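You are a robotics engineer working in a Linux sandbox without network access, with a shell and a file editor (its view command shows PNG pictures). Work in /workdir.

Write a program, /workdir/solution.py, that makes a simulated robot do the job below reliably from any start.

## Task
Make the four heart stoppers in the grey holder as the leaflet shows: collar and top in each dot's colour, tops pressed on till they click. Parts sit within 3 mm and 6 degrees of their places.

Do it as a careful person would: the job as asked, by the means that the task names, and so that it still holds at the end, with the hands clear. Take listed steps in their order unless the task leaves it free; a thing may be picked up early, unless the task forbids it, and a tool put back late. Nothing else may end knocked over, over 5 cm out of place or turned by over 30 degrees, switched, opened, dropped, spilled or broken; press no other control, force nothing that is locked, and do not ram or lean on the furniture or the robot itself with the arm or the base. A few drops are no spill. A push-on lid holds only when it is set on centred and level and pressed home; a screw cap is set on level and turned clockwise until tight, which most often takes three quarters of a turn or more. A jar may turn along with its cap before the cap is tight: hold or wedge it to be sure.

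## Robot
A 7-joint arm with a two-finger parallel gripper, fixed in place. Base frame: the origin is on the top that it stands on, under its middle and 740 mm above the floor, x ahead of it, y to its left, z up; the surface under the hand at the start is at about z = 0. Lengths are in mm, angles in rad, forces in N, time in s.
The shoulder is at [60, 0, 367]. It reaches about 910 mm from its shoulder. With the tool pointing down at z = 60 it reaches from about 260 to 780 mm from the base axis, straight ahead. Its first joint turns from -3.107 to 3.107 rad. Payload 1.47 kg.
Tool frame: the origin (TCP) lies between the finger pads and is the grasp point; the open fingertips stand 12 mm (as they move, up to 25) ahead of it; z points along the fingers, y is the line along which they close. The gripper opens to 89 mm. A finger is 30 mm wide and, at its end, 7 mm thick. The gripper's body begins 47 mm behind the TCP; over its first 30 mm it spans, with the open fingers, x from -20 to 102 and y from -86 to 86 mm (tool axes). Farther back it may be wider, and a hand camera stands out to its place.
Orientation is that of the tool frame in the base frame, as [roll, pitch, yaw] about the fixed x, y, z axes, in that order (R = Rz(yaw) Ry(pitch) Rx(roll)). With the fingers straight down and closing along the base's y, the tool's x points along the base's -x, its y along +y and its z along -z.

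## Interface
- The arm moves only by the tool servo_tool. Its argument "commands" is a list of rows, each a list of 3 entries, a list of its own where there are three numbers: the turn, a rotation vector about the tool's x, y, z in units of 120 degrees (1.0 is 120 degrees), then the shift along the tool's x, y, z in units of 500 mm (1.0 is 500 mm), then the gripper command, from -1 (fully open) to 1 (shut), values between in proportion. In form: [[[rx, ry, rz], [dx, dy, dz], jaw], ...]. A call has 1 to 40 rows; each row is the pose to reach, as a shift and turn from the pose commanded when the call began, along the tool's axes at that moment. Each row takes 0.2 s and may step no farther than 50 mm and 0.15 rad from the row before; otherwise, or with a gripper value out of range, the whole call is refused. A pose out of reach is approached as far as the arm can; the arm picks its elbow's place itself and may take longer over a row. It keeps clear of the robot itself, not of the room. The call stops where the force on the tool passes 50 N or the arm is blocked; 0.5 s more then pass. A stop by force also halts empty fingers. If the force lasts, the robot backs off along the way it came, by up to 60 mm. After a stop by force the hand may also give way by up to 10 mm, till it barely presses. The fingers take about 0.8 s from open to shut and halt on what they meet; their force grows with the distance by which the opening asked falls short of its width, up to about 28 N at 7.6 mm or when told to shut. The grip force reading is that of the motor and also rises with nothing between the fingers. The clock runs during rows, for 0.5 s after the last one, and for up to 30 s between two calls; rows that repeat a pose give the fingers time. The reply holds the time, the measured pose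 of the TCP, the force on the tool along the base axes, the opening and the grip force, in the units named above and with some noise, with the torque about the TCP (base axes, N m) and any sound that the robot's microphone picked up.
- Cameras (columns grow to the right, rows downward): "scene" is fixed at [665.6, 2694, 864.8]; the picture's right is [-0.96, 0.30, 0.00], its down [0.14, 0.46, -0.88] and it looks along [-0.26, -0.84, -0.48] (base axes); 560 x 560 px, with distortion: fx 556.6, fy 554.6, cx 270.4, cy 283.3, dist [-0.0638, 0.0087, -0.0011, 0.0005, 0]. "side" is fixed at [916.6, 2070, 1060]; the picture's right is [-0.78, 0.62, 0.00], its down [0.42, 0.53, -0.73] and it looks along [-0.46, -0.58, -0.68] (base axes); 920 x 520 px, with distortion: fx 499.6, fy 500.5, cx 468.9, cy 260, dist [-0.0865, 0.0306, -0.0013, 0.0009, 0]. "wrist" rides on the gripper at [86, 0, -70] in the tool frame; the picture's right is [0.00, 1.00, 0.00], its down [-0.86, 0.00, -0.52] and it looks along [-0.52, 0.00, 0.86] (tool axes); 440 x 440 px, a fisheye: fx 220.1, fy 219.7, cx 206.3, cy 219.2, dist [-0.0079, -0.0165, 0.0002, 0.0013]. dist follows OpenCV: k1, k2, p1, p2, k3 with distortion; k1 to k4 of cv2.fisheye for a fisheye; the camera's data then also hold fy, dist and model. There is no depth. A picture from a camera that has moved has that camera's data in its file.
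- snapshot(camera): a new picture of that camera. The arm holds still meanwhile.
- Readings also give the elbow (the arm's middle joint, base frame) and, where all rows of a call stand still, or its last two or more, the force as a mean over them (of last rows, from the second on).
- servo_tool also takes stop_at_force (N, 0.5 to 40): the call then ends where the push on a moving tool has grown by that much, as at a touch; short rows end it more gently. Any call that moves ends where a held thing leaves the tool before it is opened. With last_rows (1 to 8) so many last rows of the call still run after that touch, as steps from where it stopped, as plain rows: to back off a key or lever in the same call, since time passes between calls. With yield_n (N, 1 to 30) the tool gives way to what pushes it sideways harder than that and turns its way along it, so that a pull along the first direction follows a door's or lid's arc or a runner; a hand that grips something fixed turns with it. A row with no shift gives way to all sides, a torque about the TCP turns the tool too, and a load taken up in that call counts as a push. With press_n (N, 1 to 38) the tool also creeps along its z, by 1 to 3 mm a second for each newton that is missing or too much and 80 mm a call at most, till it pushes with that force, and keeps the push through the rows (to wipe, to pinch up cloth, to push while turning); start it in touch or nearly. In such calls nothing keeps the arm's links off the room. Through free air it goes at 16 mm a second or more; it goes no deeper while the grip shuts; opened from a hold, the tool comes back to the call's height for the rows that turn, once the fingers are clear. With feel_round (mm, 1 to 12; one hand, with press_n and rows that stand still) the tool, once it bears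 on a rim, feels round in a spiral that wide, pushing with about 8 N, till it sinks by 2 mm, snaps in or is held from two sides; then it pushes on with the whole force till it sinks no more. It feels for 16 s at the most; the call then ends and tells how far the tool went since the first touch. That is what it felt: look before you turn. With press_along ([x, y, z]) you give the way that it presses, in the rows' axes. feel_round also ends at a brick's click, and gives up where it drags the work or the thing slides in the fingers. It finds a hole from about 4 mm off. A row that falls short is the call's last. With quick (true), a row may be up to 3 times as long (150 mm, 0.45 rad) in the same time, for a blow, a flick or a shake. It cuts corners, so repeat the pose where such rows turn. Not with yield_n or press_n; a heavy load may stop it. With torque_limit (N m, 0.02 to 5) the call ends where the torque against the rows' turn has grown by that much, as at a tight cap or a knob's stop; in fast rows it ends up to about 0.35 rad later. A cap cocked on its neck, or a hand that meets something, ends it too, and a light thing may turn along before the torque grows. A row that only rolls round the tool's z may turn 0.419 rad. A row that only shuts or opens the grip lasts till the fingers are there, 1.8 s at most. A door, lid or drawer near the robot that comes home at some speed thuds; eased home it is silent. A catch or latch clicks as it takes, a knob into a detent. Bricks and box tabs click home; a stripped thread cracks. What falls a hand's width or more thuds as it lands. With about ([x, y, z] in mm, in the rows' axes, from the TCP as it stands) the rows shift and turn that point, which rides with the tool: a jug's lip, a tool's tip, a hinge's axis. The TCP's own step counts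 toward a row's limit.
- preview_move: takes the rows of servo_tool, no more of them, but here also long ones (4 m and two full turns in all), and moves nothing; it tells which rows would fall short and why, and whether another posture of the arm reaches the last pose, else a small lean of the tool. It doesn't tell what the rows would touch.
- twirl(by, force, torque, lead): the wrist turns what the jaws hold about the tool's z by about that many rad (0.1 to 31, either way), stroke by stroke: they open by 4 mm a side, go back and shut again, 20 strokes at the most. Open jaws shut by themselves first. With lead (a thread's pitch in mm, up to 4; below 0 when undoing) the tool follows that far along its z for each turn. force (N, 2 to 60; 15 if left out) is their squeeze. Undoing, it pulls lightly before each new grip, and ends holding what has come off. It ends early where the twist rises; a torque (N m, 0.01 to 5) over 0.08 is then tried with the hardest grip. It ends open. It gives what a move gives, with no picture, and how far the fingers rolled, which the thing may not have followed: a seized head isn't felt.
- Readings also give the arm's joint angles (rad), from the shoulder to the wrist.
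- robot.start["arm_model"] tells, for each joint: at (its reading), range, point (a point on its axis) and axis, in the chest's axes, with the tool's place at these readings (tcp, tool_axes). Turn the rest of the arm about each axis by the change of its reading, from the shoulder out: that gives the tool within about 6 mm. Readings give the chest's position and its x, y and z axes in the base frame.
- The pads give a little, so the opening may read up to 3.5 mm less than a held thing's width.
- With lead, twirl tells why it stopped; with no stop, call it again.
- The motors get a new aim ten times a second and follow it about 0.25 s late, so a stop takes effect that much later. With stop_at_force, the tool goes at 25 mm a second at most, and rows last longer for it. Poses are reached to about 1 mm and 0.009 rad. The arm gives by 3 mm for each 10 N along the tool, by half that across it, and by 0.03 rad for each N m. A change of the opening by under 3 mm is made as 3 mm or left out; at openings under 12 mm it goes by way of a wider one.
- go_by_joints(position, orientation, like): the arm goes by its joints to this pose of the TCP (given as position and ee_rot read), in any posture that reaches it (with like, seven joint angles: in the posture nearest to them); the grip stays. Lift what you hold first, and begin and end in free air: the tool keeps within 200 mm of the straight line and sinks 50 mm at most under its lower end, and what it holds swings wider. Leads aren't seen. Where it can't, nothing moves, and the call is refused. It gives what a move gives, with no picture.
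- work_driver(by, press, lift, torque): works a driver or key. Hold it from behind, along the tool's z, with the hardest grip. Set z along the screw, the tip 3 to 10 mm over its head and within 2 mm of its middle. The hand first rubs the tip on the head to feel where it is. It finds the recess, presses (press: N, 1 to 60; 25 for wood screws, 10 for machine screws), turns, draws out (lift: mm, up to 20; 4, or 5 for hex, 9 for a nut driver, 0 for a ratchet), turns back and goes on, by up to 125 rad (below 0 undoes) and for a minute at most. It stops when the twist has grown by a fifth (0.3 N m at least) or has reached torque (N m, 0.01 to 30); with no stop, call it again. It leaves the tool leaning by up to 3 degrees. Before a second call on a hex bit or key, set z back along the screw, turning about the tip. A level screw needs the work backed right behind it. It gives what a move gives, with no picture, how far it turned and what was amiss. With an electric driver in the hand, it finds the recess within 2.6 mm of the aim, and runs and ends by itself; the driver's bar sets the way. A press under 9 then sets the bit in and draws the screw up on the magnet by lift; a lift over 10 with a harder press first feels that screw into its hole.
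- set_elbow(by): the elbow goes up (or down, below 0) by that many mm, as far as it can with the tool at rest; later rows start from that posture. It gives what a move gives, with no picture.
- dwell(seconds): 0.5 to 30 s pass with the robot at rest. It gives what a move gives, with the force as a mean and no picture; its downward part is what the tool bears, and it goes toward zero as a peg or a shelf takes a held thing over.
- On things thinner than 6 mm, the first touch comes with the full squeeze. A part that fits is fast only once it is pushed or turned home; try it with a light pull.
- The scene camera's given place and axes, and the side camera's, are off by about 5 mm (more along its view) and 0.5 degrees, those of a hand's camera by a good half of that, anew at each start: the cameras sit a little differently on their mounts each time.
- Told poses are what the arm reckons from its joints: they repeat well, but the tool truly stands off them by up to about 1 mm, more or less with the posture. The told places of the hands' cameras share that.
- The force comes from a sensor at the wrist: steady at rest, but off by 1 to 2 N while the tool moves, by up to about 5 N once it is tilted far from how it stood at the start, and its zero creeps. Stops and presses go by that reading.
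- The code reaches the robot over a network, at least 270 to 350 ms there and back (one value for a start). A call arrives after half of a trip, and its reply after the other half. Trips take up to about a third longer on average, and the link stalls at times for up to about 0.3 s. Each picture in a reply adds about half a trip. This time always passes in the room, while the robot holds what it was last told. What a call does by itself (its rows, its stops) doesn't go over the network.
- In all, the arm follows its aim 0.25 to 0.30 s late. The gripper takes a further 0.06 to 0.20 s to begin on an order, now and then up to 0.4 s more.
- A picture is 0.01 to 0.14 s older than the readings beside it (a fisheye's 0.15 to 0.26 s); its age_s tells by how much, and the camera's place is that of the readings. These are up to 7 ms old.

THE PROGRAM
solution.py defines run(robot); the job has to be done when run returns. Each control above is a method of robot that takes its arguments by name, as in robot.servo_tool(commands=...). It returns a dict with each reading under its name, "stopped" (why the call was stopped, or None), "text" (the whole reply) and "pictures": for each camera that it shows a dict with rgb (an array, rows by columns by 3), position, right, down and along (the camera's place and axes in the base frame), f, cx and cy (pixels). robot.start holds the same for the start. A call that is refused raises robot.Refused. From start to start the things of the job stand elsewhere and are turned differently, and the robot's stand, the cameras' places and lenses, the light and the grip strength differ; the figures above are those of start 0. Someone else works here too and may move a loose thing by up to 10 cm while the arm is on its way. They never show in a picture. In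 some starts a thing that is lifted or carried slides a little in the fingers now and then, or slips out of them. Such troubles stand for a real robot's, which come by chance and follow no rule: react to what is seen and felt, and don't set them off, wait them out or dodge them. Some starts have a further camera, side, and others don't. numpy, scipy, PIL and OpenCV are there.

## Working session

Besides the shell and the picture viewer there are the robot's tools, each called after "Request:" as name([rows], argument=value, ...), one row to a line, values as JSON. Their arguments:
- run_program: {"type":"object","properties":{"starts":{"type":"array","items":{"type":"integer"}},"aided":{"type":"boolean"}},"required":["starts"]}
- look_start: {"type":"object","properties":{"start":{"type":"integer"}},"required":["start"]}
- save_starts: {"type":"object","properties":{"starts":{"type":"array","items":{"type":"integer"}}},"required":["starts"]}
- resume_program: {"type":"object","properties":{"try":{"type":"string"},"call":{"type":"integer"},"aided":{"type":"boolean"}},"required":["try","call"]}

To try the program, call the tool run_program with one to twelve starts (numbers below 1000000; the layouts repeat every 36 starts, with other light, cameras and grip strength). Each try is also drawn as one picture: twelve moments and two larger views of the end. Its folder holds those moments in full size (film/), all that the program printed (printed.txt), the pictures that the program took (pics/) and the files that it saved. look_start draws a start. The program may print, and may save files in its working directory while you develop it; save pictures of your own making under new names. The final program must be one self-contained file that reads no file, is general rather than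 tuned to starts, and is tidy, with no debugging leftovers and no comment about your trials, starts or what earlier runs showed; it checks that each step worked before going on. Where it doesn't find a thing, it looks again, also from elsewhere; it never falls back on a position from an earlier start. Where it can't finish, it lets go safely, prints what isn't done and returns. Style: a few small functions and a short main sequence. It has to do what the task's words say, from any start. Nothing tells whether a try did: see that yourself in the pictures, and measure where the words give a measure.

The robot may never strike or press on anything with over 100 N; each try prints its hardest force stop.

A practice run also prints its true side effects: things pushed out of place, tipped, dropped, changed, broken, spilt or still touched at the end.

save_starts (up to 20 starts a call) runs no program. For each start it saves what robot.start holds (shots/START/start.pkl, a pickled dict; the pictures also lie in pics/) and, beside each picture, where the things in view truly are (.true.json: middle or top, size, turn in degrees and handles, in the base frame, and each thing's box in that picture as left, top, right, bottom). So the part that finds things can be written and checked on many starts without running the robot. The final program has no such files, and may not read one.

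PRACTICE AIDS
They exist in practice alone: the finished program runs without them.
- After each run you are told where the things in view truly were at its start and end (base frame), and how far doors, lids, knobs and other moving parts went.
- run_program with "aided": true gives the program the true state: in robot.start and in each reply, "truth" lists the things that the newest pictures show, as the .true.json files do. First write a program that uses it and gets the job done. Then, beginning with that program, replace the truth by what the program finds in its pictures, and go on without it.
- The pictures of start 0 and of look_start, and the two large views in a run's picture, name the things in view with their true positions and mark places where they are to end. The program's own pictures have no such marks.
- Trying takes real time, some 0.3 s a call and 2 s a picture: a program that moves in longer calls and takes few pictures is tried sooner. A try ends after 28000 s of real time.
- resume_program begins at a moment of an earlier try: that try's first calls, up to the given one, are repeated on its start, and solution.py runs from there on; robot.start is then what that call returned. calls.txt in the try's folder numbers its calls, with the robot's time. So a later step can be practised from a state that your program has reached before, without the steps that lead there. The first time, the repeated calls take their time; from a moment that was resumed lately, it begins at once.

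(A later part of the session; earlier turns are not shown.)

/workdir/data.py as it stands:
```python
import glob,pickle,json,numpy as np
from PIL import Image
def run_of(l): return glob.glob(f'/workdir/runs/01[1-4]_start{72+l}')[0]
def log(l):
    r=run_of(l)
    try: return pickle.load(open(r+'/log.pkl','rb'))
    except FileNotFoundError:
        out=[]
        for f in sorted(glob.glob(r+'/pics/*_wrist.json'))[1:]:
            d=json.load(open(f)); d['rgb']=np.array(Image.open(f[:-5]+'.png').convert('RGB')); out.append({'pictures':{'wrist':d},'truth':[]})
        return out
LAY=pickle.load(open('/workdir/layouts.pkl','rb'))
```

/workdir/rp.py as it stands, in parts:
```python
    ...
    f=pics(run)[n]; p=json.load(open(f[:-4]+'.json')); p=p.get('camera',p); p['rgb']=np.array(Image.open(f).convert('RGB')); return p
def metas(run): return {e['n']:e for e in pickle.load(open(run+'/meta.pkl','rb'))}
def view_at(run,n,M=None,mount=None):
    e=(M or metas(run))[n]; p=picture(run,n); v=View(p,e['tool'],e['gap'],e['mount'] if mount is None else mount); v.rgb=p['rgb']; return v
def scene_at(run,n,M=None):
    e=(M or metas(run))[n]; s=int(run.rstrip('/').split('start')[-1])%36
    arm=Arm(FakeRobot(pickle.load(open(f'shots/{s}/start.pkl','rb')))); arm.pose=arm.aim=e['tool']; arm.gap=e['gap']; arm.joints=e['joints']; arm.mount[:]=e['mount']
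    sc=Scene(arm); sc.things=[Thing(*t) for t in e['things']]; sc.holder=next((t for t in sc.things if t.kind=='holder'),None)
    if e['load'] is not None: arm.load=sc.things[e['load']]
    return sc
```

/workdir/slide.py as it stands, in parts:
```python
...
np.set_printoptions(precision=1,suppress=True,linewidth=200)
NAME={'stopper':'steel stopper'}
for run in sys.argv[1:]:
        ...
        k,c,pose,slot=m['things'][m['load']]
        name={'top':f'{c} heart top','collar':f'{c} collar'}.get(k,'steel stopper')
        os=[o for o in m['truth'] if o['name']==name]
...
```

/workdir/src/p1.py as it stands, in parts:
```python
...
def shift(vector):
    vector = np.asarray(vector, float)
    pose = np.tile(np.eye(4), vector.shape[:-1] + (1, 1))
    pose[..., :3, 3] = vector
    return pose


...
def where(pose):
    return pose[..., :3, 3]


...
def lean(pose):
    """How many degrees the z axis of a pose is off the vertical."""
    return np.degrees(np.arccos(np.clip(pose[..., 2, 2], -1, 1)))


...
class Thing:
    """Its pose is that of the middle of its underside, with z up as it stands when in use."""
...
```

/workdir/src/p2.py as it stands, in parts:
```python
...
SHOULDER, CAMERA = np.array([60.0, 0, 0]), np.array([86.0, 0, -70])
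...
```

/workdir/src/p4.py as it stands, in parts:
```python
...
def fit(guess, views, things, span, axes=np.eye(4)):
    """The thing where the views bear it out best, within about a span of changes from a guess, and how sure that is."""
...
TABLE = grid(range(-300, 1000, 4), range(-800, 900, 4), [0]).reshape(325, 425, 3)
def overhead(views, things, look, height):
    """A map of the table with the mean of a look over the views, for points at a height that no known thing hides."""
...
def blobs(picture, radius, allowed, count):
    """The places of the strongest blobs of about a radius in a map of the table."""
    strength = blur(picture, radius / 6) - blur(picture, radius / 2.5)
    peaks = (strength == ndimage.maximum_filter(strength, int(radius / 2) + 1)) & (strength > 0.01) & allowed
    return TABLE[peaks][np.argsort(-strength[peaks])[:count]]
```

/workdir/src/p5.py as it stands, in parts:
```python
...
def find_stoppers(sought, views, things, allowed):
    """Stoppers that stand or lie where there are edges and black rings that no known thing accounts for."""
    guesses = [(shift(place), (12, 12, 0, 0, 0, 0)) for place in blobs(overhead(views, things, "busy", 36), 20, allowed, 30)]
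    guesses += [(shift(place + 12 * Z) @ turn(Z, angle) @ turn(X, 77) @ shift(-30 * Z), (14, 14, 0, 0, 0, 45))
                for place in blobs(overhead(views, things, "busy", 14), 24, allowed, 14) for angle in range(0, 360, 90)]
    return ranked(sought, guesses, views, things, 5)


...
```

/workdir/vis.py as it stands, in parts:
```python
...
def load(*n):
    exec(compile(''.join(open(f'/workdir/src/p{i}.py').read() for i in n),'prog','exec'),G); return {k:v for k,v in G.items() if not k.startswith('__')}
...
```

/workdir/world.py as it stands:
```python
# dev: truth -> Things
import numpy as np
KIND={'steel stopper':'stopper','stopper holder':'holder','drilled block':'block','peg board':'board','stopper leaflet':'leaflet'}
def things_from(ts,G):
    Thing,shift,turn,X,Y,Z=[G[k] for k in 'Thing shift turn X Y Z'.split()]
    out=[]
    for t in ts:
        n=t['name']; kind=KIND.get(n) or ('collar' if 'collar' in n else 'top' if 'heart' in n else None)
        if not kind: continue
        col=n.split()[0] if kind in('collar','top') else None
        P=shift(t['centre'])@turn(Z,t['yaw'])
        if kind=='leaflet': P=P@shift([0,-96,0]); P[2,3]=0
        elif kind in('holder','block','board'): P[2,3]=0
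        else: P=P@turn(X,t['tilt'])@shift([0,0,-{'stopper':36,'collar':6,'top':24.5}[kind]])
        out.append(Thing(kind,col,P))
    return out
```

```bash
cd /workdir; cat mock.py | head -80; python - <<'E'
import pickle,collections
L=pickle.load(open('layouts.pkl','rb'))
print(type(L), len(L))
c=collections.Counter()
for k in (L if isinstance(L,dict) else range(len(L))):
    objs=L[k]
    objs=objs.values() if isinstance(objs,dict) else objs
    for o in objs:
        n=o['name'].split()[-1]
        if n in('stopper','collar','top'): c[n,round(o['centre'][2]),round(o['tilt']/5)*5]+=1
print(sorted(c.items()))
E
```

```text
# offline flow test: mock.py [-e] layouts   (-e injects slips and moves); no vision, crude contacts
import pickle,sys,time,traceback,numpy as np
from data import LAY
from world import things_from
src=''.join(open(f'/workdir/src/p{i}.py').read() for i in range(1,9)); exec(compile(src,'solution.py','exec'))
np.set_printoptions(precision=1,suppress=True,linewidth=200)
EV='-e' in sys.argv; VERB='-v' in sys.argv
def world(l):
    ts=list(LAY[l])
    if l==0: ts.append(dict(name='stopper leaflet',centre=[799,56,133],yaw=-134,tilt=0))
    if l in(8,31): ts.append(dict(name='stopper leaflet',centre=[450,682 if l==31 else 582,133],yaw=0,tilt=0))
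    th=things_from(ts,globals()); H=[t for t in th if t.kind=='holder'][0]; B=([t for t in th if t.kind=='block']+[H])[0]
    for t in th:
        if t.kind=='stopper' and not t.upright:
            c=where(t.pose@shift(36*Z)); t.pose=shift(c)@turn(Z,bearing(c-B.middle))@turn(Y,77)@shift(-36*Z)
    return th,H
class Robot:
    class Refused(Exception): pass
    def __init__(s,l):
        s.start=pickle.load(open(f'/workdir/shots/{l}/start.pkl','rb')); s.K=Kinematics(s.start); s.q=np.array(s.start['joint angles']); s.T=s.K.forward(s.q[None])[0][0]
        s.th,s.H=world(l); s.gap=89; s.held=None; s.rng=np.random.default_rng(l); s.n=0; s.picks=0; s.down=set()
    def reply(s,stopped=None,text=''):
        s.n+=1
        if s.held: s.held.pose=s.T@s.rel
        return {'position':where(s.T),'ee_rot':Rotation.from_matrix(s.T[:3,:3]).as_euler('xyz'),'joint angles':s.q,'finger_gap':s.gap,'stopped':stopped,'text':text}
    def floor(s,p):
        for k in range(4):
            z=s.H.pose@seat(p.kind,k)
            if norm((where(z)-where(p.pose))[:2])<2: return z[2,3]-p.pose[2,3]
        return -p.balls[:,2].min()
    def go_by_joints(s,position,orientation,like):
        s.T=shift(position); s.T[:3,:3]=Rotation.from_euler('xyz',orientation).as_matrix(); s.q=np.array(like)
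        if EV and s.held and s.rng.random()<0.05:
            p=s.held; s.held=None; s.gap=0; c=s.took.copy(); p.pose=shift([*s.rng.uniform(-9,9,2),0])@c; print('   slip',p); return s.reply('left')
        if EV and s.rng.random()<0.01:
            p=s.rng.choice([t for t in s.th if t is not s.held and t.kind in('holder','stopper','collar') and t.pose[2,3]<1]); d=shift([*s.rng.uniform(-15,15,2),0]); print('   moved',p)
            for t in s.th:
                if t is p or p is s.H and t is not s.held and abs(moved(inv(p.pose),t.middle[None])[0]/[130,30,1e3]).max()<1 and t.kind in SEAT_HEIGHT and t.pose[2,3]>3: t.new=d@t.pose
            for t in s.th: t.pose=t.__dict__.pop('new',t.pose)
        return s.reply()
    def servo_tool(s,commands,stop_at_force=None):
        assert 1<=len(commands)<=40; T0=s.T; last=np.eye(4); stop=None; text=''
        for r,d,j in commands:
            step=shift(np.array(d)*500)@turn(np.array(r)*120); assert norm(where(step)-where(last))<=50 and -1<=j<=1; last=step; was=s.T; s.T=T0@step
            want=(1-j)*44.5
            if s.held:
                s.held.pose=s.T@s.rel; f=s.floor(s.held)
                if want>s.gap+3: s.held.pose=shift(f*Z)@s.held.pose; s.held=None
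                elif f>0.2 and s.T[2,3]<was[2,3]:
                    s.T=shift(f*Z)@s.T; stop='touch'; text='heard: snap' if stop_at_force>20 and s.rng.random()<.7 else ''; break
            elif want<s.gap:
                tip=where(s.T@shift(15*Z)); p=min([t for t in s.th if t.kind in SEAT_HEIGHT],key=lambda t:norm(t.middle-tip))
                if norm(p.middle-tip)<25 and want==0:
                    y=moved(inv(s.T),p.balls[:,:3])[:,1]; s.gap=18 if p.kind=='top' and np.ptp(y)<30 else np.ptp(y); s.held=p; s.rel=inv(s.T)@p.pose; s.took=p.pose; s.picks+=1
            elif s.gap==0 and stop_at_force and stop_at_force>30 and s.T[2,3]<139: s.T=was; stop='touch'; break
            if not s.held: s.gap=want
        q,ok=s.K.inverse(s.T[None],s.q[None]); s.q=q[0]
        if not ok[0]: print('   UNREACHABLE',where(s.T))
        return s.reply(stop,text)
class V:
    def __init__(s,a): s.pose=a.pose@shift(CAMERA)
Arm.look=lambda a:V(a)
def fit(g,views,things,span,axes=None):
    t=min([t for t in R.th if t.kind==g.kind and t.colour==g.colour],key=lambda t:norm(t.middle-g.middle))
    return replace(g,pose=t.pose,sureness=1,shown=500) if norm(t.middle-g.middle)<max(span[:3])+4 else replace(g,sureness=0,shown=500)
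def finder(g,views,things,allowed):
    return [replace(g,pose=t.pose,sureness=1) for t in R.th if t.kind==g.kind and t.colour==g.colour and not any(o.kind==t.kind and norm(o.middle-t.middle)<5 for o in things)]
for k in FINDERS: FINDERS[k]=finder
find_tops=finder; telling=lambda v,t,c:v[-c:]; calibrate=lambda *a:0; dot_colours=lambda *a:COLOURS
def map_table(s):
    P=TABLE[::8,::8].reshape(-1,3); L=s.loose('leaflet')[0]; loc=moved(inv(L.pose),P)
    s.spots=P[(abs(norm(P-SHOULDER,axis=1)-455)<165)&(loc[:,1]>-520)&(abs(loc[:,0])<520)]
Scene.map_table=map_table
_pick=pick
def pick(s,p,g):
    if VERB or g.cost>9: print('   pick',p,p.middle,f'cost {g.cost:.1f} w{g.width}/{g.opening} tilt {lean(p.pose@g.hold@DOWN):.0f}',flush=True)
    _pick(s,p,g)
_route=Arm.route
def route(a,j,th):
    try:
<class 'dict'> 36
[(('collar', 6, 0), 144), (('stopper', 13, 75), 3), (('stopper', 36, 0), 141), (('top', 10, 95), 94), (('top', 14, 80), 1), (('top', 15, 80), 4), (('top', 15, 85), 1), (('top', 16, 75), 2), (('top', 17, 100), 1), (('top', 18, 75), 1), (('top', 18, 80), 1), (('top', 18, 90), 1), (('top', 18, 105), 1), (('top', 18, 110), 1), (('top', 18, 115), 4), (('top', 19, 115), 1), (('top', 20, 120), 4), (('top', 21, 90), 1), (('top', 21, 110), 1), (('top', 21, 115), 1), (('top', 23, 110), 1), (('top', 25, 90), 1), (('top', 26, 95), 19), (('top', 41, 0), 3)]
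```

```bash
cd /workdir; cat rp.py; cat > t30.py <<'E'
from rp import *
import sys
for run in sys.argv[1:]:
    M=pickle.load(open(run+'/meta.pkl','rb')); hold=None; print('==',run); cnt=0
    for i,m in enumerate(M):
        if m['load'] is None: hold=None; continue
        k,c,pose,slot=m['things'][m['load']]
        name={'top':f'{c} heart top','collar':f'{c} collar'}.get(k,'steel stopper')
        os=[o for o in m['truth'] if o['name']==name]
        if not os: continue
        o=min(os,key=lambda o:norm(np.array(o['centre'])-m['tool'][:3,3]))
        if hold is None: hold=inv(m['tool'])@pose; cnt+=1; first=True
        else: first=False
        if cnt>18: break
        part=Thing(k,c,m['tool']@hold); h={'stopper':36,'collar':6,'top':24.5}[k]
        cen=lambda t: where(t.pose@shift(h*Z))
        v=view_at(run,m)
        f1=fit(replace(part,pose=shift(-3*Z)@part.pose),[v],[],(0,0,8,0,0,0))
        f2=fit(part,[v],[],(5,0,8,0,0,0),m['tool'])
        f0=fit(part,[v],[],(0,0,0.01,0,0,0))
        R=m['tool'][:3,:3].T
        print(f"p{m['n']:3d} {'*' if first else ' '} {k:7s} g{m['gap']:.0f} t{np.degrees(np.arctan2(m['tool'][2,0],-m['tool'][2,2])):4.0f} true dz {o['centre'][2]-cen(part)[2]:5.1f} tool {R@(o['centre']-cen(part))}  1d {cen(f1)[2]-cen(part)[2]:5.1f} s {f0.sureness:.2f}->{f1.sureness:.2f}  2d {R@(cen(f2)-cen(part))} {f2.sureness:.2f}")
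E
export OMP_NUM_THREADS=1 OPENBLAS_NUM_THREADS=1; python t30.py runs/020_start14
```

```text
# replay helper: scene at picture n of a run
import pickle,glob,json,numpy as np
from PIL import Image
import vis
globals().update(vis.load(1,2,3,4,5,6,7,8))
class FakeRobot:
    def __init__(s,start): s.start=start
def pics(run): return sorted(glob.glob(run+'/pics/*_wrist.png'),key=lambda f:int(f.split('/')[-1].split('_')[0]))
def picture(run,n):
    f=pics(run)[n]; p=json.load(open(f[:-4]+'.json')); p=p.get('camera',p); p['rgb']=np.array(Image.open(f).convert('RGB')); return p
def metas(run): return {e['n']:e for e in pickle.load(open(run+'/meta.pkl','rb'))}
def view_at(run,n,M=None,mount=None):
    e=(M or metas(run))[n]; p=picture(run,n); v=View(p,e['tool'],e['gap'],e['mount'] if mount is None else mount); v.rgb=p['rgb']; return v
def scene_at(run,n,M=None):
    e=(M or metas(run))[n]; s=int(run.rstrip('/').split('start')[-1])%36
    arm=Arm(FakeRobot(pickle.load(open(f'shots/{s}/start.pkl','rb')))); arm.pose=arm.aim=e['tool']; arm.gap=e['gap']; arm.joints=e['joints']; arm.mount[:]=e['mount']
    sc=Scene(arm); sc.things=[Thing(*t) for t in e['things']]; sc.holder=next((t for t in sc.things if t.kind=='holder'),None)
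    if e['load'] is not None: arm.load=sc.things[e['load']]
    return sc
== runs/020_start14Traceback (most recent call last):
  File "/workdir/t30.py", line 17, in <module>
    v=view_at(run,m)
  File "/workdir/rp.py", line 13, in view_at
    e=(M or metas(run))[n]; p=picture(run,n); v=View(p,e['tool'],e['gap'],e['mount'] if mount is None else mount); v.rgb=p['rgb']; return v
      ~~~~~~~~~~~~~~~~~^^^
TypeError: unhashable type: 'dict'
```

```bash
cd /workdir; sed -i "s/v=view_at(run,m)/v=view_at(run,m['n'],{m['n']:m})/" t30.py; export OMP_NUM_THREADS=1 OPENBLAS_NUM_THREADS=1; python t30.py runs/020_start14; python t30.py runs/020_start12 | head -50
```

```text
== runs/020_start14
p 20 * stopper g26 t  -0 true dz  -0.8 tool [-0.21 -0.47  0.8 ]  1d   0.6 s 0.68->0.71  2d [ 0.14 -0.   -0.84] 0.71
p 21   stopper g26 t  -1 true dz  -0.0 tool [ 0.42  0.14 -0.  ]  1d   0.3 s 0.82->0.84  2d [ 1.01  0.   -1.76] 0.83
p 22   stopper g26 t  -1 true dz  -0.6 tool [-0.07 -0.48  0.61]  1d   0.9 s 0.66->0.76  2d [ 0.31 -0.   -1.4 ] 0.75
p 26 * stopper g26 t   0 true dz  -0.7 tool [ 0.42 -0.2   0.7 ]  1d   0.6 s 0.72->0.75  2d [ 0.68  0.   -1.41] 0.76
p 27   stopper g26 t  -1 true dz  -0.2 tool [ 0.52 -0.64  0.19]  1d  -0.8 s 0.82->0.83  2d [ 2.17  0.   -2.49] 0.80
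p 28   stopper g26 t  -1 true dz  -0.1 tool [ 0.4  -0.31  0.1 ]  1d  -0.1 s 0.79->0.79  2d [-0.52  0.    0.84] 0.81
p 32 * stopper g26 t -10 true dz  -0.2 tool [ 0.24 -0.7   0.16]  1d  -0.5 s 0.76->0.83  2d [-1.27 -0.    2.23] 0.88
p 33   stopper g26 t  -8 true dz  -0.7 tool [ 0.63 -0.85  0.59]  1d  -0.2 s 0.76->0.77  2d [-0.17 -0.    0.51] 0.78
p 34   stopper g26 t -10 true dz   0.0 tool [ 0.1   0.23 -0.02]  1d   0.3 s 0.82->0.85  2d [-0.32 -0.   -0.15] 0.85
p 38 * stopper g26 t -10 true dz  -0.1 tool [ 0.44 -0.33  0.02]  1d   0.7 s 0.75->0.81  2d [-0.49 -0.   -0.25] 0.81
p 39   stopper g26 t -10 true dz  -0.2 tool [-0.6  -0.04  0.32]  1d  -0.1 s 0.87->0.87  2d [-0.81 -0.    1.03] 0.88
p 40   stopper g26 t -10 true dz  -0.2 tool [0.5  0.39 0.11]  1d   0.6 s 0.79->0.86  2d [-1.07  0.    0.51] 0.87
p 46 * top     g48 t -43 true dz   0.6 tool [-0.54  0.41 -0.36]  1d   0.6 s 0.56->0.70  2d [-0.79  0.    0.01] 0.71
p 47   top     g48 t  44 true dz   0.1 tool [-0.1  -0.03 -0.23]  1d  -7.8 s 0.20->0.40  2d [-1.18 -0.   -0.73] 0.66
p 53 * top     g48 t -12 true dz   0.3 tool [-0.53  0.14 -0.19]  1d   0.7 s 0.63->0.74  2d [ 0.22 -0.   -1.09] 0.74
p 54   top     g48 t  81 true dz   0.5 tool [ 0.47  0.18 -0.16]  1d  -2.7 s 0.44->0.68  2d [-0.21 -0.   -2.  ] 0.74
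p 60 * top     g48 t  43 true dz   0.9 tool [ 0.9   1.03 -0.38]  1d   0.8 s 1.10->1.12  2d [ 0.56  0.   -0.64] 1.12
p 61   top     g48 t  35 true dz   0.9 tool [ 1.36  0.13 -0.11]  1d   1.3 s 0.93->0.96  2d [ 0.78  0.   -0.01] 1.06
p 67 * top     g20 t  51 true dz -47.3 tool [-31.58   5.08  35.95]  1d   0.9 s 0.14->0.14  2d [6.79 0.   0.36] 0.19
p 86 * top     g48 t -18 true dz   0.4 tool [ 0.02 -0.18 -0.41]  1d   1.4 s 0.73->1.11  2d [ 0.61  0.   -2.55] 1.12
p 87   top     g48 t -17 true dz   0.8 tool [ 0.27  0.4  -0.97]  1d   0.9 s 0.87->1.03  2d [-1.04 -0.    0.32] 1.05
p107 * top     g48 t -35 true dz -15.7 tool [11.25  0.11 11.36]  1d  -8.4 s -0.13->0.17  2d [10.29 -0.   -2.94] 0.37
p108   top     g48 t -36 true dz -15.5 tool [11.16 -0.01 11.01]  1d  -8.0 s 0.01->0.10  2d [11.54  0.   -3.42] 0.37
p109   top     g47 t  40 true dz  -1.7 tool [12.04 -0.37 12.33]  1d   1.6 s -0.10->-0.09  2d [ 9.56  0.   -1.51] 0.26
p110   top     g47 t  38 true dz  -2.4 tool [11.14 -0.32 11.95]  1d   1.5 s -0.12->-0.11  2d [ 8.97  0.   -1.72] 0.26
p129 * top     g48 t -24 true dz  -0.2 tool [ 0.32 -0.17  0.09]  1d   0.3 s 0.58->0.60  2d [-0.92 -0.    0.54] 0.61
p130   top     g48 t  68 true dz  -0.7 tool [-0.62 -0.34  0.27]  1d  -3.9 s 0.28->0.63  2d [-2.33 -0.   -0.05] 0.66
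p136 * top     g48 t -23 true dz   0.3 tool [-0.34 -0.71 -0.16]  1d   0.8 s 0.52->0.70  2d [ 0.34 -0.   -1.46] 0.71
p137   top     g48 t -24 true dz   0.9 tool [-0.9  -0.08 -0.58]  1d   0.9 s 0.46->0.71  2d [ 0.7   0.   -2.23] 0.71
p138   top     g48 t  71 true dz   0.5 tool [0.53 0.74 0.02]  1d  -4.2 s 0.32->0.71  2d [ 0.45 -0.   -2.47] 0.86
p156 * collar  g30 t -10 true dz   0.6 tool [-0.53 -0.21 -0.52]  1d   0.9 s 0.65->0.84  2d [ 1.36 -0.   -2.45] 0.88
p157   collar  g30 t  -7 true dz  -0.1 tool [ 0.08 -0.05  0.08]  1d   0.3 s 0.79->0.81  2d [ 1.17  0.   -1.79] 0.84
p158   collar  g30 t  -8 true dz   0.1 tool [ 0.02 -0.51 -0.11]  1d   0.3 s 0.82->0.87  2d [ 1.41 -0.   -2.25] 0.89
p162 * collar  g30 t -10 true dz  -0.3 tool [-0.04  0.3   0.31]  1d   0.6 s 0.75->0.87  2d [ 0.26 -0.   -1.06] 0.87
p163   collar  g29 t  -7 true dz   0.3 tool [ 0.19 -0.09 -0.35]  1d   0.3 s 0.74->0.78  2d [-0.61  0.    0.42] 0.78
p164   collar  g29 t -10 true dz   0.2 tool [ 0.06  0.49 -0.2 ]  1d   0.2 s 0.85->0.87  2d [-0.19  0.    0.02] 0.87
p168 * collar  g30 t -20 true dz  -0.1 tool [ 0.75 -0.2  -0.16]  1d   0.3 s 0.80->0.82  2d [ 1.55  0.   -2.66] 0.87
p169   collar  g30 t -17 true dz   0.1 tool [ 0.85 -0.56 -0.38]  1d   0.2 s 0.69->0.70  2d [-1.27 -0.    1.6 ] 0.72
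p170   collar  g30 t -21 true dz   0.2 tool [ 0.53 -0.41 -0.44]  1d  -0.4 s 0.72->0.75  2d [-0.18 -0.    0.84] 0.76
p174 * collar  g29 t -10 true dz  -0.5 tool [-0.43  0.2   0.58]  1d   0.5 s 0.88->0.91  2d [-0.3  -0.   -0.22] 0.91
p175   collar  g29 t  -9 true dz  -0.3 tool [-0.37  0.04  0.33]  1d   1.2 s 0.57->0.88  2d [-0.17 -0.   -1.2 ] 0.88
p176   collar  g29 t  -8 true dz  -0.4 tool [0.37 0.14 0.32]  1d   0.9 s 0.75->0.92  2d [ 0.99  0.   -2.05] 0.94
p180 * top     g18 t  10 true dz   0.7 tool [ 1.58  0.33 -0.47]  1d  -0.3 s 0.53->0.53  2d [-4.78 -0.    3.57] 0.68
p181   top     g18 t   7 true dz  -0.4 tool [0.25 0.54 0.44]  1d  -0.1 s 0.73->0.73  2d [-7.   -0.    4.84] 0.97
p182   top     g18 t   4 true dz   0.2 tool [ 0.98 -0.2  -0.11]  1d   0.6 s 0.60->0.64  2d [-6.15  0.    4.26] 0.88
p186 * top     g18 t -10 true dz   0.4 tool [ 0.62  0.4  -0.5 ]  1d   0.2 s 1.11->1.08  2d [-2.57 -0.    3.96] 1.25
p187   top     g18 t -16 true dz  -4.8 tool [1.1  0.66 4.69]  1d  -2.3 s 0.32->0.78  2d [ 2.89 -0.   -1.31] 0.83
p188   top     g18 t -12 true dz  -5.3 tool [ 1.3  -0.12  5.19]  1d  -4.4 s 0.35->1.08  2d [-2.09 -0.   11.29] 1.13
p189   top     g18 t -11 true dz  -5.2 tool [2.31 0.23 4.88]  1d  -4.6 s 0.27->1.01  2d [-2.1  -0.   11.53] 1.10
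p190   top     g18 t -11 true dz  -4.9 tool [ 1.95 -0.93  4.65]  1d  -3.9 s 0.25->0.92  2d [-2.25  0.   11.55] 1.01
== runs/020_start12
p 21 * stopper g26 t  -0 true dz   0.3 tool [ 0.54 -0.69 -0.3 ]  1d   0.0 s 0.76->0.76  2d [-0.73 -0.    0.65] 0.77
p 22   stopper g26 t  -1 true dz   0.1 tool [ 0.55  0.05 -0.11]  1d   0.4 s 0.90->0.93  2d [-1.23  0.    0.99] 0.96
p 23   stopper g26 t  -0 true dz  -0.3 tool [0.34 0.28 0.3 ]  1d   0.5 s 0.80->0.83  2d [-1.77 -0.    1.67] 0.87
p 27 * stopper g26 t -10 true dz  -0.1 tool [ 0.6   0.26 -0.  ]  1d  -0.8 s 0.81->0.85  2d [-0.96  0.    1.72] 0.88
p 28   stopper g26 t  -8 true dz   0.1 tool [ 0.9   0.28 -0.26]  1d   0.0 s 0.87->0.87  2d [-0.36  0.    0.33] 0.88
p 29   stopper g26 t -10 true dz   0.2 tool [ 0.49  0.26 -0.29]  1d   0.1 s 0.95->0.96  2d [-0.51 -0.    0.42] 0.96
p 33 * stopper g26 t -10 true dz   0.6 tool [-0.12 -0.29 -0.59]  1d   0.6 s 0.55->0.63  2d [-0.4   0.   -0.26] 0.63
p 34   stopper g26 t  -9 true dz   0.2 tool [-0.05 -0.79 -0.21]  1d  -0.0 s 0.84->0.84  2d [-1.43 -0.    1.59] 0.88
p 35   stopper g26 t  -9 true dz  -0.3 tool [-0.7   0.21  0.4 ]  1d   0.3 s 0.75->0.76  2d [-2.1  -0.    2.04] 0.83
p 39 * stopper g26 t -10 true dz  -0.5 tool [ 0.07 -0.05  0.49]  1d  -0.4 s 0.60->0.62  2d [-0.77  0.    1.35] 0.64
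p 40   stopper g26 t -11 true dz  -0.1 tool [-0.19 -0.04  0.16]  1d  -0.6 s 0.60->0.65  2d [-0.05 -0.    0.64] 0.65
p 41   stopper g26 t  -8 true dz  -0.1 tool [-0.34  0.26  0.13]  1d   0.5 s 0.64->0.67  2d [ 0.3   0.   -0.91] 0.66
p 47 * top     g50 t -32 true dz  -0.0 tool [-0.56  0.43  0.34]  1d  -0.1 s 0.73->0.73  2d [-1.42  0.    1.97] 0.75
p 48   top     g50 t -32 true dz   0.6 tool [-1.06  0.17 -0.03]  1d   0.7 s 0.79->0.92  2d [ 0.6   0.   -1.68] 0.93
p 54 * top     g49 t  52 true dz   0.1 tool [ 0.53 -0.42  0.4 ]  1d   1.0 s 1.13->1.16  2d [ 0.57  0.   -0.27] 1.15
p 55   top     g49 t -41 true dz  -0.1 tool [-0.07 -0.29  0.21]  1d   0.2 s 0.98->1.00  2d [ 0.45 -0.   -0.59] 0.99
p 61 * top     g48 t -43 true dz   0.6 tool [ 0.01  0.29 -0.75]  1d   0.6 s 0.48->0.54  2d [ 0.35 -0.   -1.75] 0.55
p 62   top     g48 t  44 true dz   1.2 tool [ 0.77 -0.1  -0.97]  1d  -4.8 s 0.26->0.36  2d [ 1.43 -0.   -3.63] 0.60
p 68 * top     g48 t -17 true dz  -0.2 tool [-0.39  0.43  0.3 ]  1d   0.1 s 0.63->0.64  2d [ 1.24  0.   -1.73] 0.66
p 69   top     g48 t -16 true dz   0.6 tool [-1.17  0.62 -0.32]  1d  -0.4 s 0.93->0.95  2d [-0.32 -0.    1.04] 0.97
p 75 * top     g48 t -42 true dz   0.2 tool [-1.01  0.56  0.68]  1d   0.0 s 0.74->0.74  2d [ 0.29 -0.   -0.35] 0.74
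p 76   top     g48 t  45 true dz  -0.3 tool [-0.25  0.29  0.2 ]  1d  -3.4 s 0.69->0.82  2d [-0.96  0.    0.32] 0.86
p 82 * top     g48 t  52 true dz  -0.2 tool [0.21 0.08 0.55]  1d   1.1 s 1.05->1.08  2d [0.17 0.   0.48] 1.15
p 83   top     g48 t  41 true dz   0.5 tool [ 0.89 -0.56  0.09]  1d  -1.6 s 0.84->0.88  2d [0.6  0.   0.48] 1.13
p 89 * top     g48 t  54 true dz   0.4 tool [ 0.11 -0.04 -0.46]  1d  -0.0 s 1.31->1.31  2d [-0.02 -0.    0.08] 1.31
p 90   top     g48 t -42 true dz   0.3 tool [-0.17 -0.1  -0.22]  1d  -0.4 s 0.99->1.06  2d [-0.41 -0.    1.12] 1.10
p 94 * collar  g30 t  -0 true dz  -0.4 tool [0.69 0.09 0.4 ]  1d  -0.7 s 0.64->0.70  2d [ 2.97 -0.   -2.44] 0.83
p 95   collar  g30 t   2 true dz  -0.1 tool [ 0.41 -0.11  0.12]  1d  -1.0 s 0.55->0.76  2d [ 2.34 -0.   -1.1 ] 0.88
p 96   collar  g30 t   1 true dz  -0.1 tool [0.57 0.46 0.1 ]  1d  -0.7 s 0.70->0.79  2d [ 1.98  0.   -1.39] 0.88
p116 * collar  g30 t   0 true dz   0.2 tool [ 0.43 -0.39 -0.2 ]  1d  -0.3 s 0.86->0.88  2d [-1.44  0.    1.89] 0.94
p117   collar  g30 t  -3 true dz   0.3 tool [-0.15  0.71 -0.25]  1d   0.3 s 0.70->0.71  2d [ 0.39  0.   -0.73] 0.71
p118   collar  g30 t   2 true dz  -0.4 tool [ 0.79 -0.32  0.44]  1d  -0.1 s 0.65->0.65  2d [-0.52 -0.    0.78] 0.65
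p122 * collar  g30 t -10 true dz   0.5 tool [ 0.53 -0.19 -0.6 ]  1d  -0.0 s 0.80->0.80  2d [-1.61 -0.    1.9 ] 0.84
p123   collar  g30 t -10 true dz   0.1 tool [ 0.1   0.47 -0.11]  1d  -0.3 s 0.68->0.70  2d [-1.5  -0.    2.22] 0.73
p124   collar  g30 t -10 true dz   0.1 tool [ 0.29  0.66 -0.15]  1d  -0.5 s 0.72->0.77  2d [-1.47 -0.    2.31] 0.82
p128 * collar  g30 t -20 true dz  -0.3 tool [0.51 0.06 0.13]  1d  -0.7 s 0.67->0.91  2d [0.13 0.   0.89] 0.91
p129   collar  g30 t -21 true dz  -0.3 tool [ 0.99 -0.31 -0.11]  1d  -0.6 s 0.66->0.81  2d [ 1.4  -0.   -1.01] 0.82
p130   collar  g30 t -19 true dz   0.7 tool [ 0.8   0.35 -0.97]  1d  -0.4 s 0.76->0.84  2d [-0.07 -0.    0.64] 0.84
p134 * top     g18 t -10 true dz  -0.9 tool [-1.6   0.4   1.15]  1d   0.1 s 0.92->0.92  2d [-1.3  -0.    1.22] 1.03
p135   top     g18 t -28 true dz   0.4 tool [-2.08  0.66  0.64]  1d   0.1 s 0.83->0.83  2d [-1.53 -0.    1.33] 0.94
p136   top     g18 t -26 true dz   0.6 tool [-2.33  0.16  0.48]  1d   0.0 s 0.99->0.99  2d [-1.96  0.    1.85] 1.14
p137   top     g18 t -24 true dz   0.3 tool [-1.79 -0.24  0.41]  1d   0.5 s 0.69->0.77  2d [-2.63 -0.    1.89] 0.99
p138   top     g18 t -24 true dz   0.6 tool [-2.25  0.68  0.34]  1d   0.9 s 1.02->1.10  2d [-1.66 -0.    1.22] 1.25
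p158 * top     g18 t -10 true dz   1.4 tool [-0.27  0.1  -1.33]  1d   0.3 s 1.16->1.20  2d [-0.93 -0.    0.91] 1.21
p159   top     g18 t -23 true dz   0.8 tool [ 0.02 -0.06 -0.86]  1d   0.1 s 0.81->0.81  2d [-1.82 -0.    1.13] 0.88
p160   top     g18 t -23 true dz   0.8 tool [-0.01  0.72 -0.85]  1d   0.5 s 0.97->1.05  2d [-1.79  0.    0.59] 1.13
p161   top     g18 t -22 true dz   0.4 tool [ 0.13 -0.2  -0.53]  1d  -0.1 s 1.00->1.00  2d [ 0.28 -0.   -0.23] 1.01
p162   top     g18 t -22 true dz   0.7 tool [ 0.13  0.45 -0.84]  1d   0.1 s 1.08->1.08  2d [-0.33  0.    0.45] 1.09
p182 * top     g18 t -10 true dz   0.6 tool [-0.01  0.14 -0.57]  1d  -0.1 s 1.05->1.06  2d [  6.22   0.   -11.  ] 0.97
```

```bash
cd /workdir; cat mont.py; python mont.py runs/020_start14 2 1.4 88 107 187 66
```

```text
import sys,glob
from PIL import Image,ImageDraw
def mont(files,out,cols=3,scale=1.0,crop=None,labels=None):
    ims=[Image.open(f).convert('RGB') for f in files]
    if crop: ims=[i.crop(crop) for i in ims]
    w,h=[int(v*scale) for v in ims[0].size]
    M=Image.new('RGB',(w*cols,h*((len(ims)+cols-1)//cols)))
    for k,(i,f) in enumerate(zip(ims,files)):
        i=i.resize((w,h),Image.BICUBIC); ImageDraw.Draw(i).text((3,3),(labels[k]+' ' if labels else '')+f.split('/')[-1][:24],fill=(0,255,255))
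        M.paste(i,(w*(k%cols),h*(k//cols)))
    M.save(out)
if __name__=='__main__':
    d=sys.argv[1]; cols=int(sys.argv[2]); sc=float(sys.argv[3]); fs=sorted(glob.glob(d+'/pics/*_wrist.png'),key=lambda f:int(f.split('/')[-1].split('_')[0]))
    mont([fs[int(n)] for n in sys.argv[4:]],'/workdir/v/m.png',cols,sc,labels=['p'+n for n in sys.argv[4:]])
```

View /workdir/v/m.png

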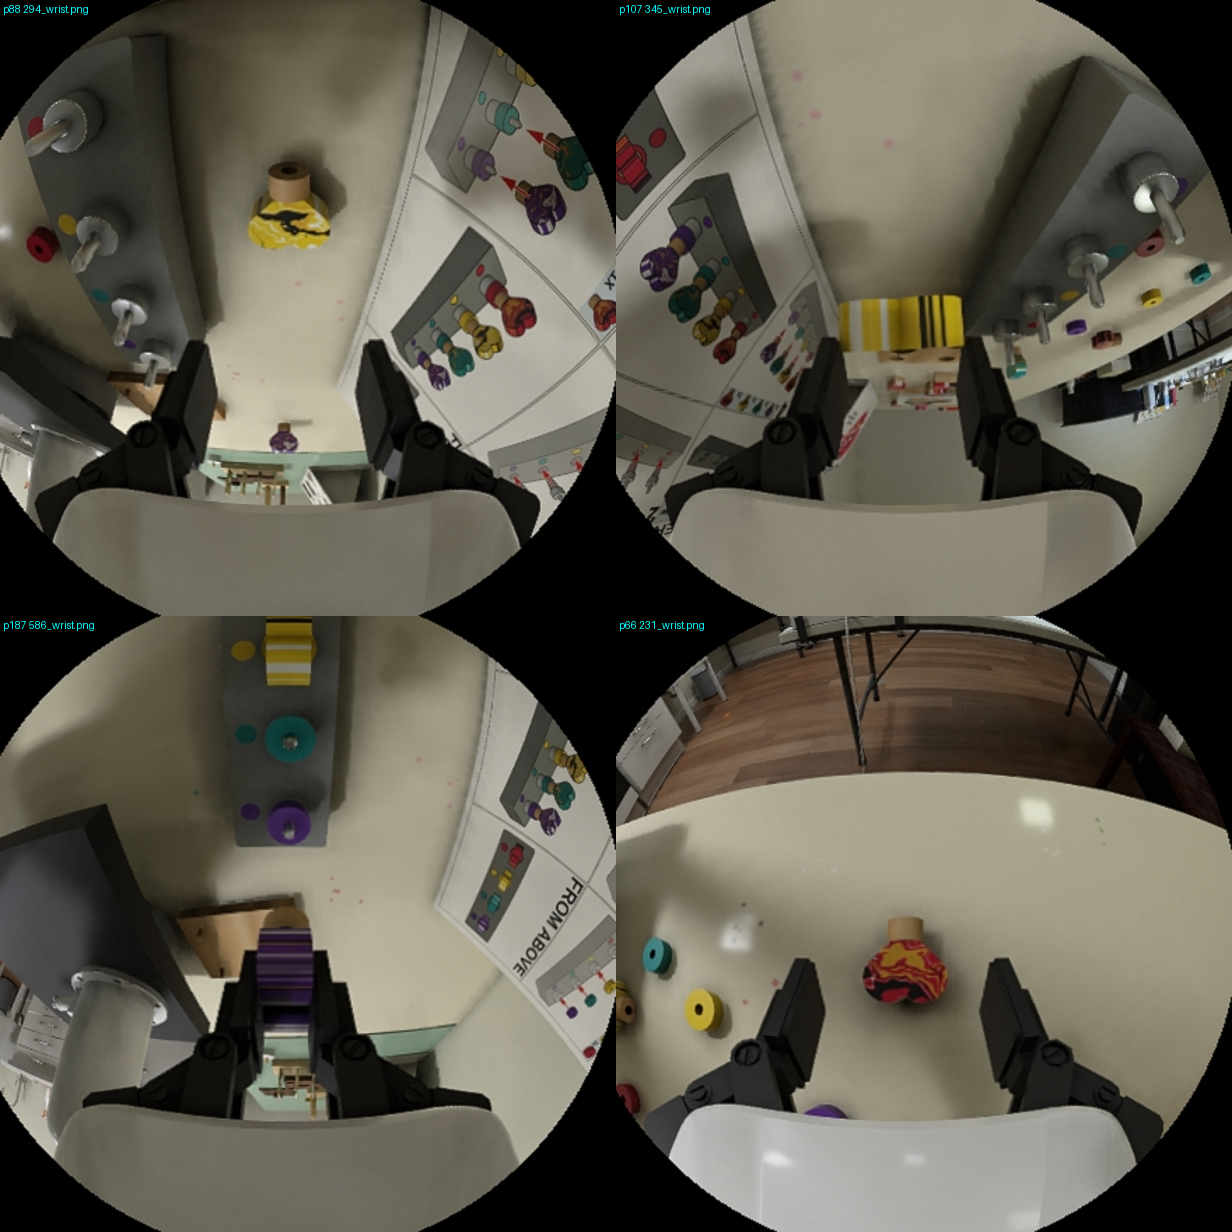

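```bash
cd /workdir; cat vis.py | head -50; cat > t31.py <<'E'
from rp import *
import sys,time
np.set_printoptions(precision=1,suppress=True,linewidth=200)
run='runs/020_start15'; M=metas(run)
for a,b in((21,34),(21,40),(59,72),(59,78)):
    sc=scene_at(run,b,M); views=[view_at(run,n,M) for n in range(a,b+1)]
    tr=[o for n in range(a,b+1) for o in M[n]['truth'] if 'steel' in o['name'] and o['tilt']>30][-1]
    print(a,b,tr['centre'],[ (t.kind,t.slot) for t in sc.things if t.kind=='stopper'],[np.round(where(v.pose)).tolist() for v in views[14:]])
    allowed=(norm(TABLE-SHOULDER,axis=2)<920)&(norm(TABLE-sc.holder.middle,axis=2)<580)
    t0=time.time(); F=find_stoppers(Thing('stopper',None,None),views,sc.things,allowed); print(time.time()-t0)
    for f in F[:10]: print('  ',where(f.pose@shift(36*Z)),round(lean(f.pose)),round(f.sureness,2),round(f.shown))
    B=blobs(overhead(views,sc.things,'busy',14),24,allowed,40); d=norm(B[:,:2]-tr['centre'][:2],axis=1); print('  blob rank',d.argmin(),d.min())
E
export OMP_NUM_THREADS=1 OPENBLAS_NUM_THREADS=1; python t31.py;  python mont.py runs/020_start15 3 1.0 35 36 37 38 39 40
```

```text
import pickle,sys,time,numpy as np,cv2
from PIL import Image
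from data import *
from world import things_from
G={}
def load(*n):
    exec(compile(''.join(open(f'/workdir/src/p{i}.py').read() for i in n),'prog','exec'),G); return {k:v for k,v in G.items() if not k.startswith('__')}
np.set_printoptions(precision=2,suppress=True,linewidth=200)
def mkview(e,mount):
    p=e['pictures']['wrist']; st=e.get('state')
    if st:
        T=G['shift'](st['position']); T[:3,:3]=G['Rotation'].from_euler('xyz',st['ee_rot']).as_matrix(); gap=st['finger_gap']
    else:
        C=G['shift'](p['position']); C[:3,:3]=np.transpose([p[k] for k in('right','down','along')])
        M=G['shift']([86,0,-70]); M[:3,:3]=np.transpose([[0,1,0],[-.856,0,-.517],[-.517,0,.856]]); T=C@np.linalg.inv(M); gap=0
    v=G['View'](p,T,gap,mount); v.rgb=p['rgb']; return v
def overlay(v,things,sc=1,col=(0,255,255),im=None):
    im=cv2.resize(v.rgb,None,fx=sc,fy=sc,interpolation=cv2.INTER_CUBIC) if im is None else im
    for t in things:
        for s in G['SHAPES'][t.kind]:
            if not s.look: continue
            for e in v.outline(s,(np.linalg.inv(v.pose)@t.pose)[None])[2]:
                a,b=(((e+.5)*sc-.5)*16).clip(-1e6,1e6).astype(int); cv2.line(im,tuple(a),tuple(b),col,1,cv2.LINE_AA,4)
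    return im
def crop(v,t,things=None,size=110,out=220):
    c=v.pixels(t.middle[None])[0]; w=size*v.focal[0]/np.linalg.norm(t.middle-v.pose[:3,3]); sc=max(1,int(round(out/w)))
    im=overlay(v,[t] if things is None else things,sc); return cv2.resize(cv2.getRectSubPix(im,(int(w*sc),int(w*sc)),tuple(map(float,(c+.5)*sc))),(out,out))
def tile(ims,cols,path='/workdir/v/m.png'):
    ims=[np.dstack([(np.clip(i,0,1)*255).astype(np.uint8)]*3) if i.ndim==2 else i for i in ims]
    while len(ims)%cols: ims.append(ims[0]*0)
    Image.fromarray(np.vstack([np.hstack(ims[i:i+cols]) for i in range(0,len(ims),cols)])).save(path)
def label(im,s): im=np.ascontiguousarray(im); cv2.putText(im,s,(2,12),0,.4,(255,255,255),1,cv2.LINE_AA); return im
21 34 [142.0, 503.0, 13.0] [] []
14.430676460266113
   [367.1 691.8  36. ] 0 0.55 578
   [384.2 458.3  36. ] 0 0.49 920
   [529.7 604.4  36. ] 0 0.49 481
   [143.4 502.5  13.3] 77 0.42 766
   [142.9 502.7  13.3] 77 0.4 731
   [274.6 599.5  13.3] 77 0.35 650
   [277.3 599.   13.3] 77 0.35 650
   [277.2 598.8  13.3] 77 0.34 654
   [399.8 231.7  13.3] 77 0.3 922
   [300.  547.7  13.3] 77 0.3 726
  blob rank 4 13.45362404707371
21 40 [142.0, 503.0, 13.0] [] [[-11.0, 498.0, 190.0], [142.0, 651.0, 190.0], [335.0, 571.0, 180.0], [69.0, 306.0, 179.0], [144.0, 496.0, 247.0], [33.0, 606.0, 190.0]]
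15.62383770942688
   [367.1 691.8  36. ] 0 0.54 651
   [384.2 458.3  36. ] 0 0.49 920
   [529.8 604.5  36. ] 0 0.47 493
   [142.2 503.2  13.3] 77 0.4 1056
   [ 64.7 178.9  13.3] 77 0.32 181
   [ 87.3 178.9  13.3] 77 0.3 196
   [307.7 546.8  36. ] 0 0.3 962
   [813.  467.5  13.3] 77 0.29 125
   [ 86.3 -90.   13.3] 77 0.28 148
   [813.1 391.7  13.3] 77 0.27 136
  blob rank 0 10.816653826391969
59 72 [142.0, 503.0, 13.0] [('stopper', 0), ('stopper', 1), ('stopper', 3)] []
14.591105937957764
   [274.9 599.1  13.3] 77 0.39 632
   [274.8 599.   13.3] 77 0.39 632
   [ 56.4 143.6  13.3] 77 0.39 70
   [299.9 547.5  13.3] 77 0.35 721
   [274.6 599.   13.3] 77 0.33 646
   [299.5 547.7  13.3] 77 0.33 718
   [299.6 547.7  13.3] 77 0.33 718
   [300.2 541.9  36. ] 0 0.29 692
   [ 58.1 179.5  13.3] 77 0.29 161
   [201.2 452.6  13.3] 77 0.28 896
  blob rank 4 13.45362404707371
59 78 [142.0, 503.0, 13.0] [('stopper', 0), ('stopper', 1), ('stopper', 3)] [[-10.0, 498.0, 191.0], [142.0, 651.0, 190.0], [334.0, 571.0, 179.0], [33.0, 391.0, 190.0], [141.0, 274.0, 153.0], [144.0, 496.0, 247.0]]
15.956516027450562
   [142.3 502.9  13.3] 77 0.42 1048
   [ -0.5 179.2  13.3] 77 0.31 149
   [ -0.2 179.4  13.3] 77 0.3 150
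   [306.8 546.6  36. ] 0 0.3 963
   [ 58.5 179.4  13.3] 77 0.29 161
   [  3.4 179.6  13.3] 77 0.28 162
   [812.5 405.8  13.3] 77 0.27 135
   [812.9 326.1  13.3] 77 0.25 143
   [812.8 326.1  13.3] 77 0.25 143
   [109.  -52.3  13.3] 77 0.24 366
  blob rank 0 7.810249675906654
```

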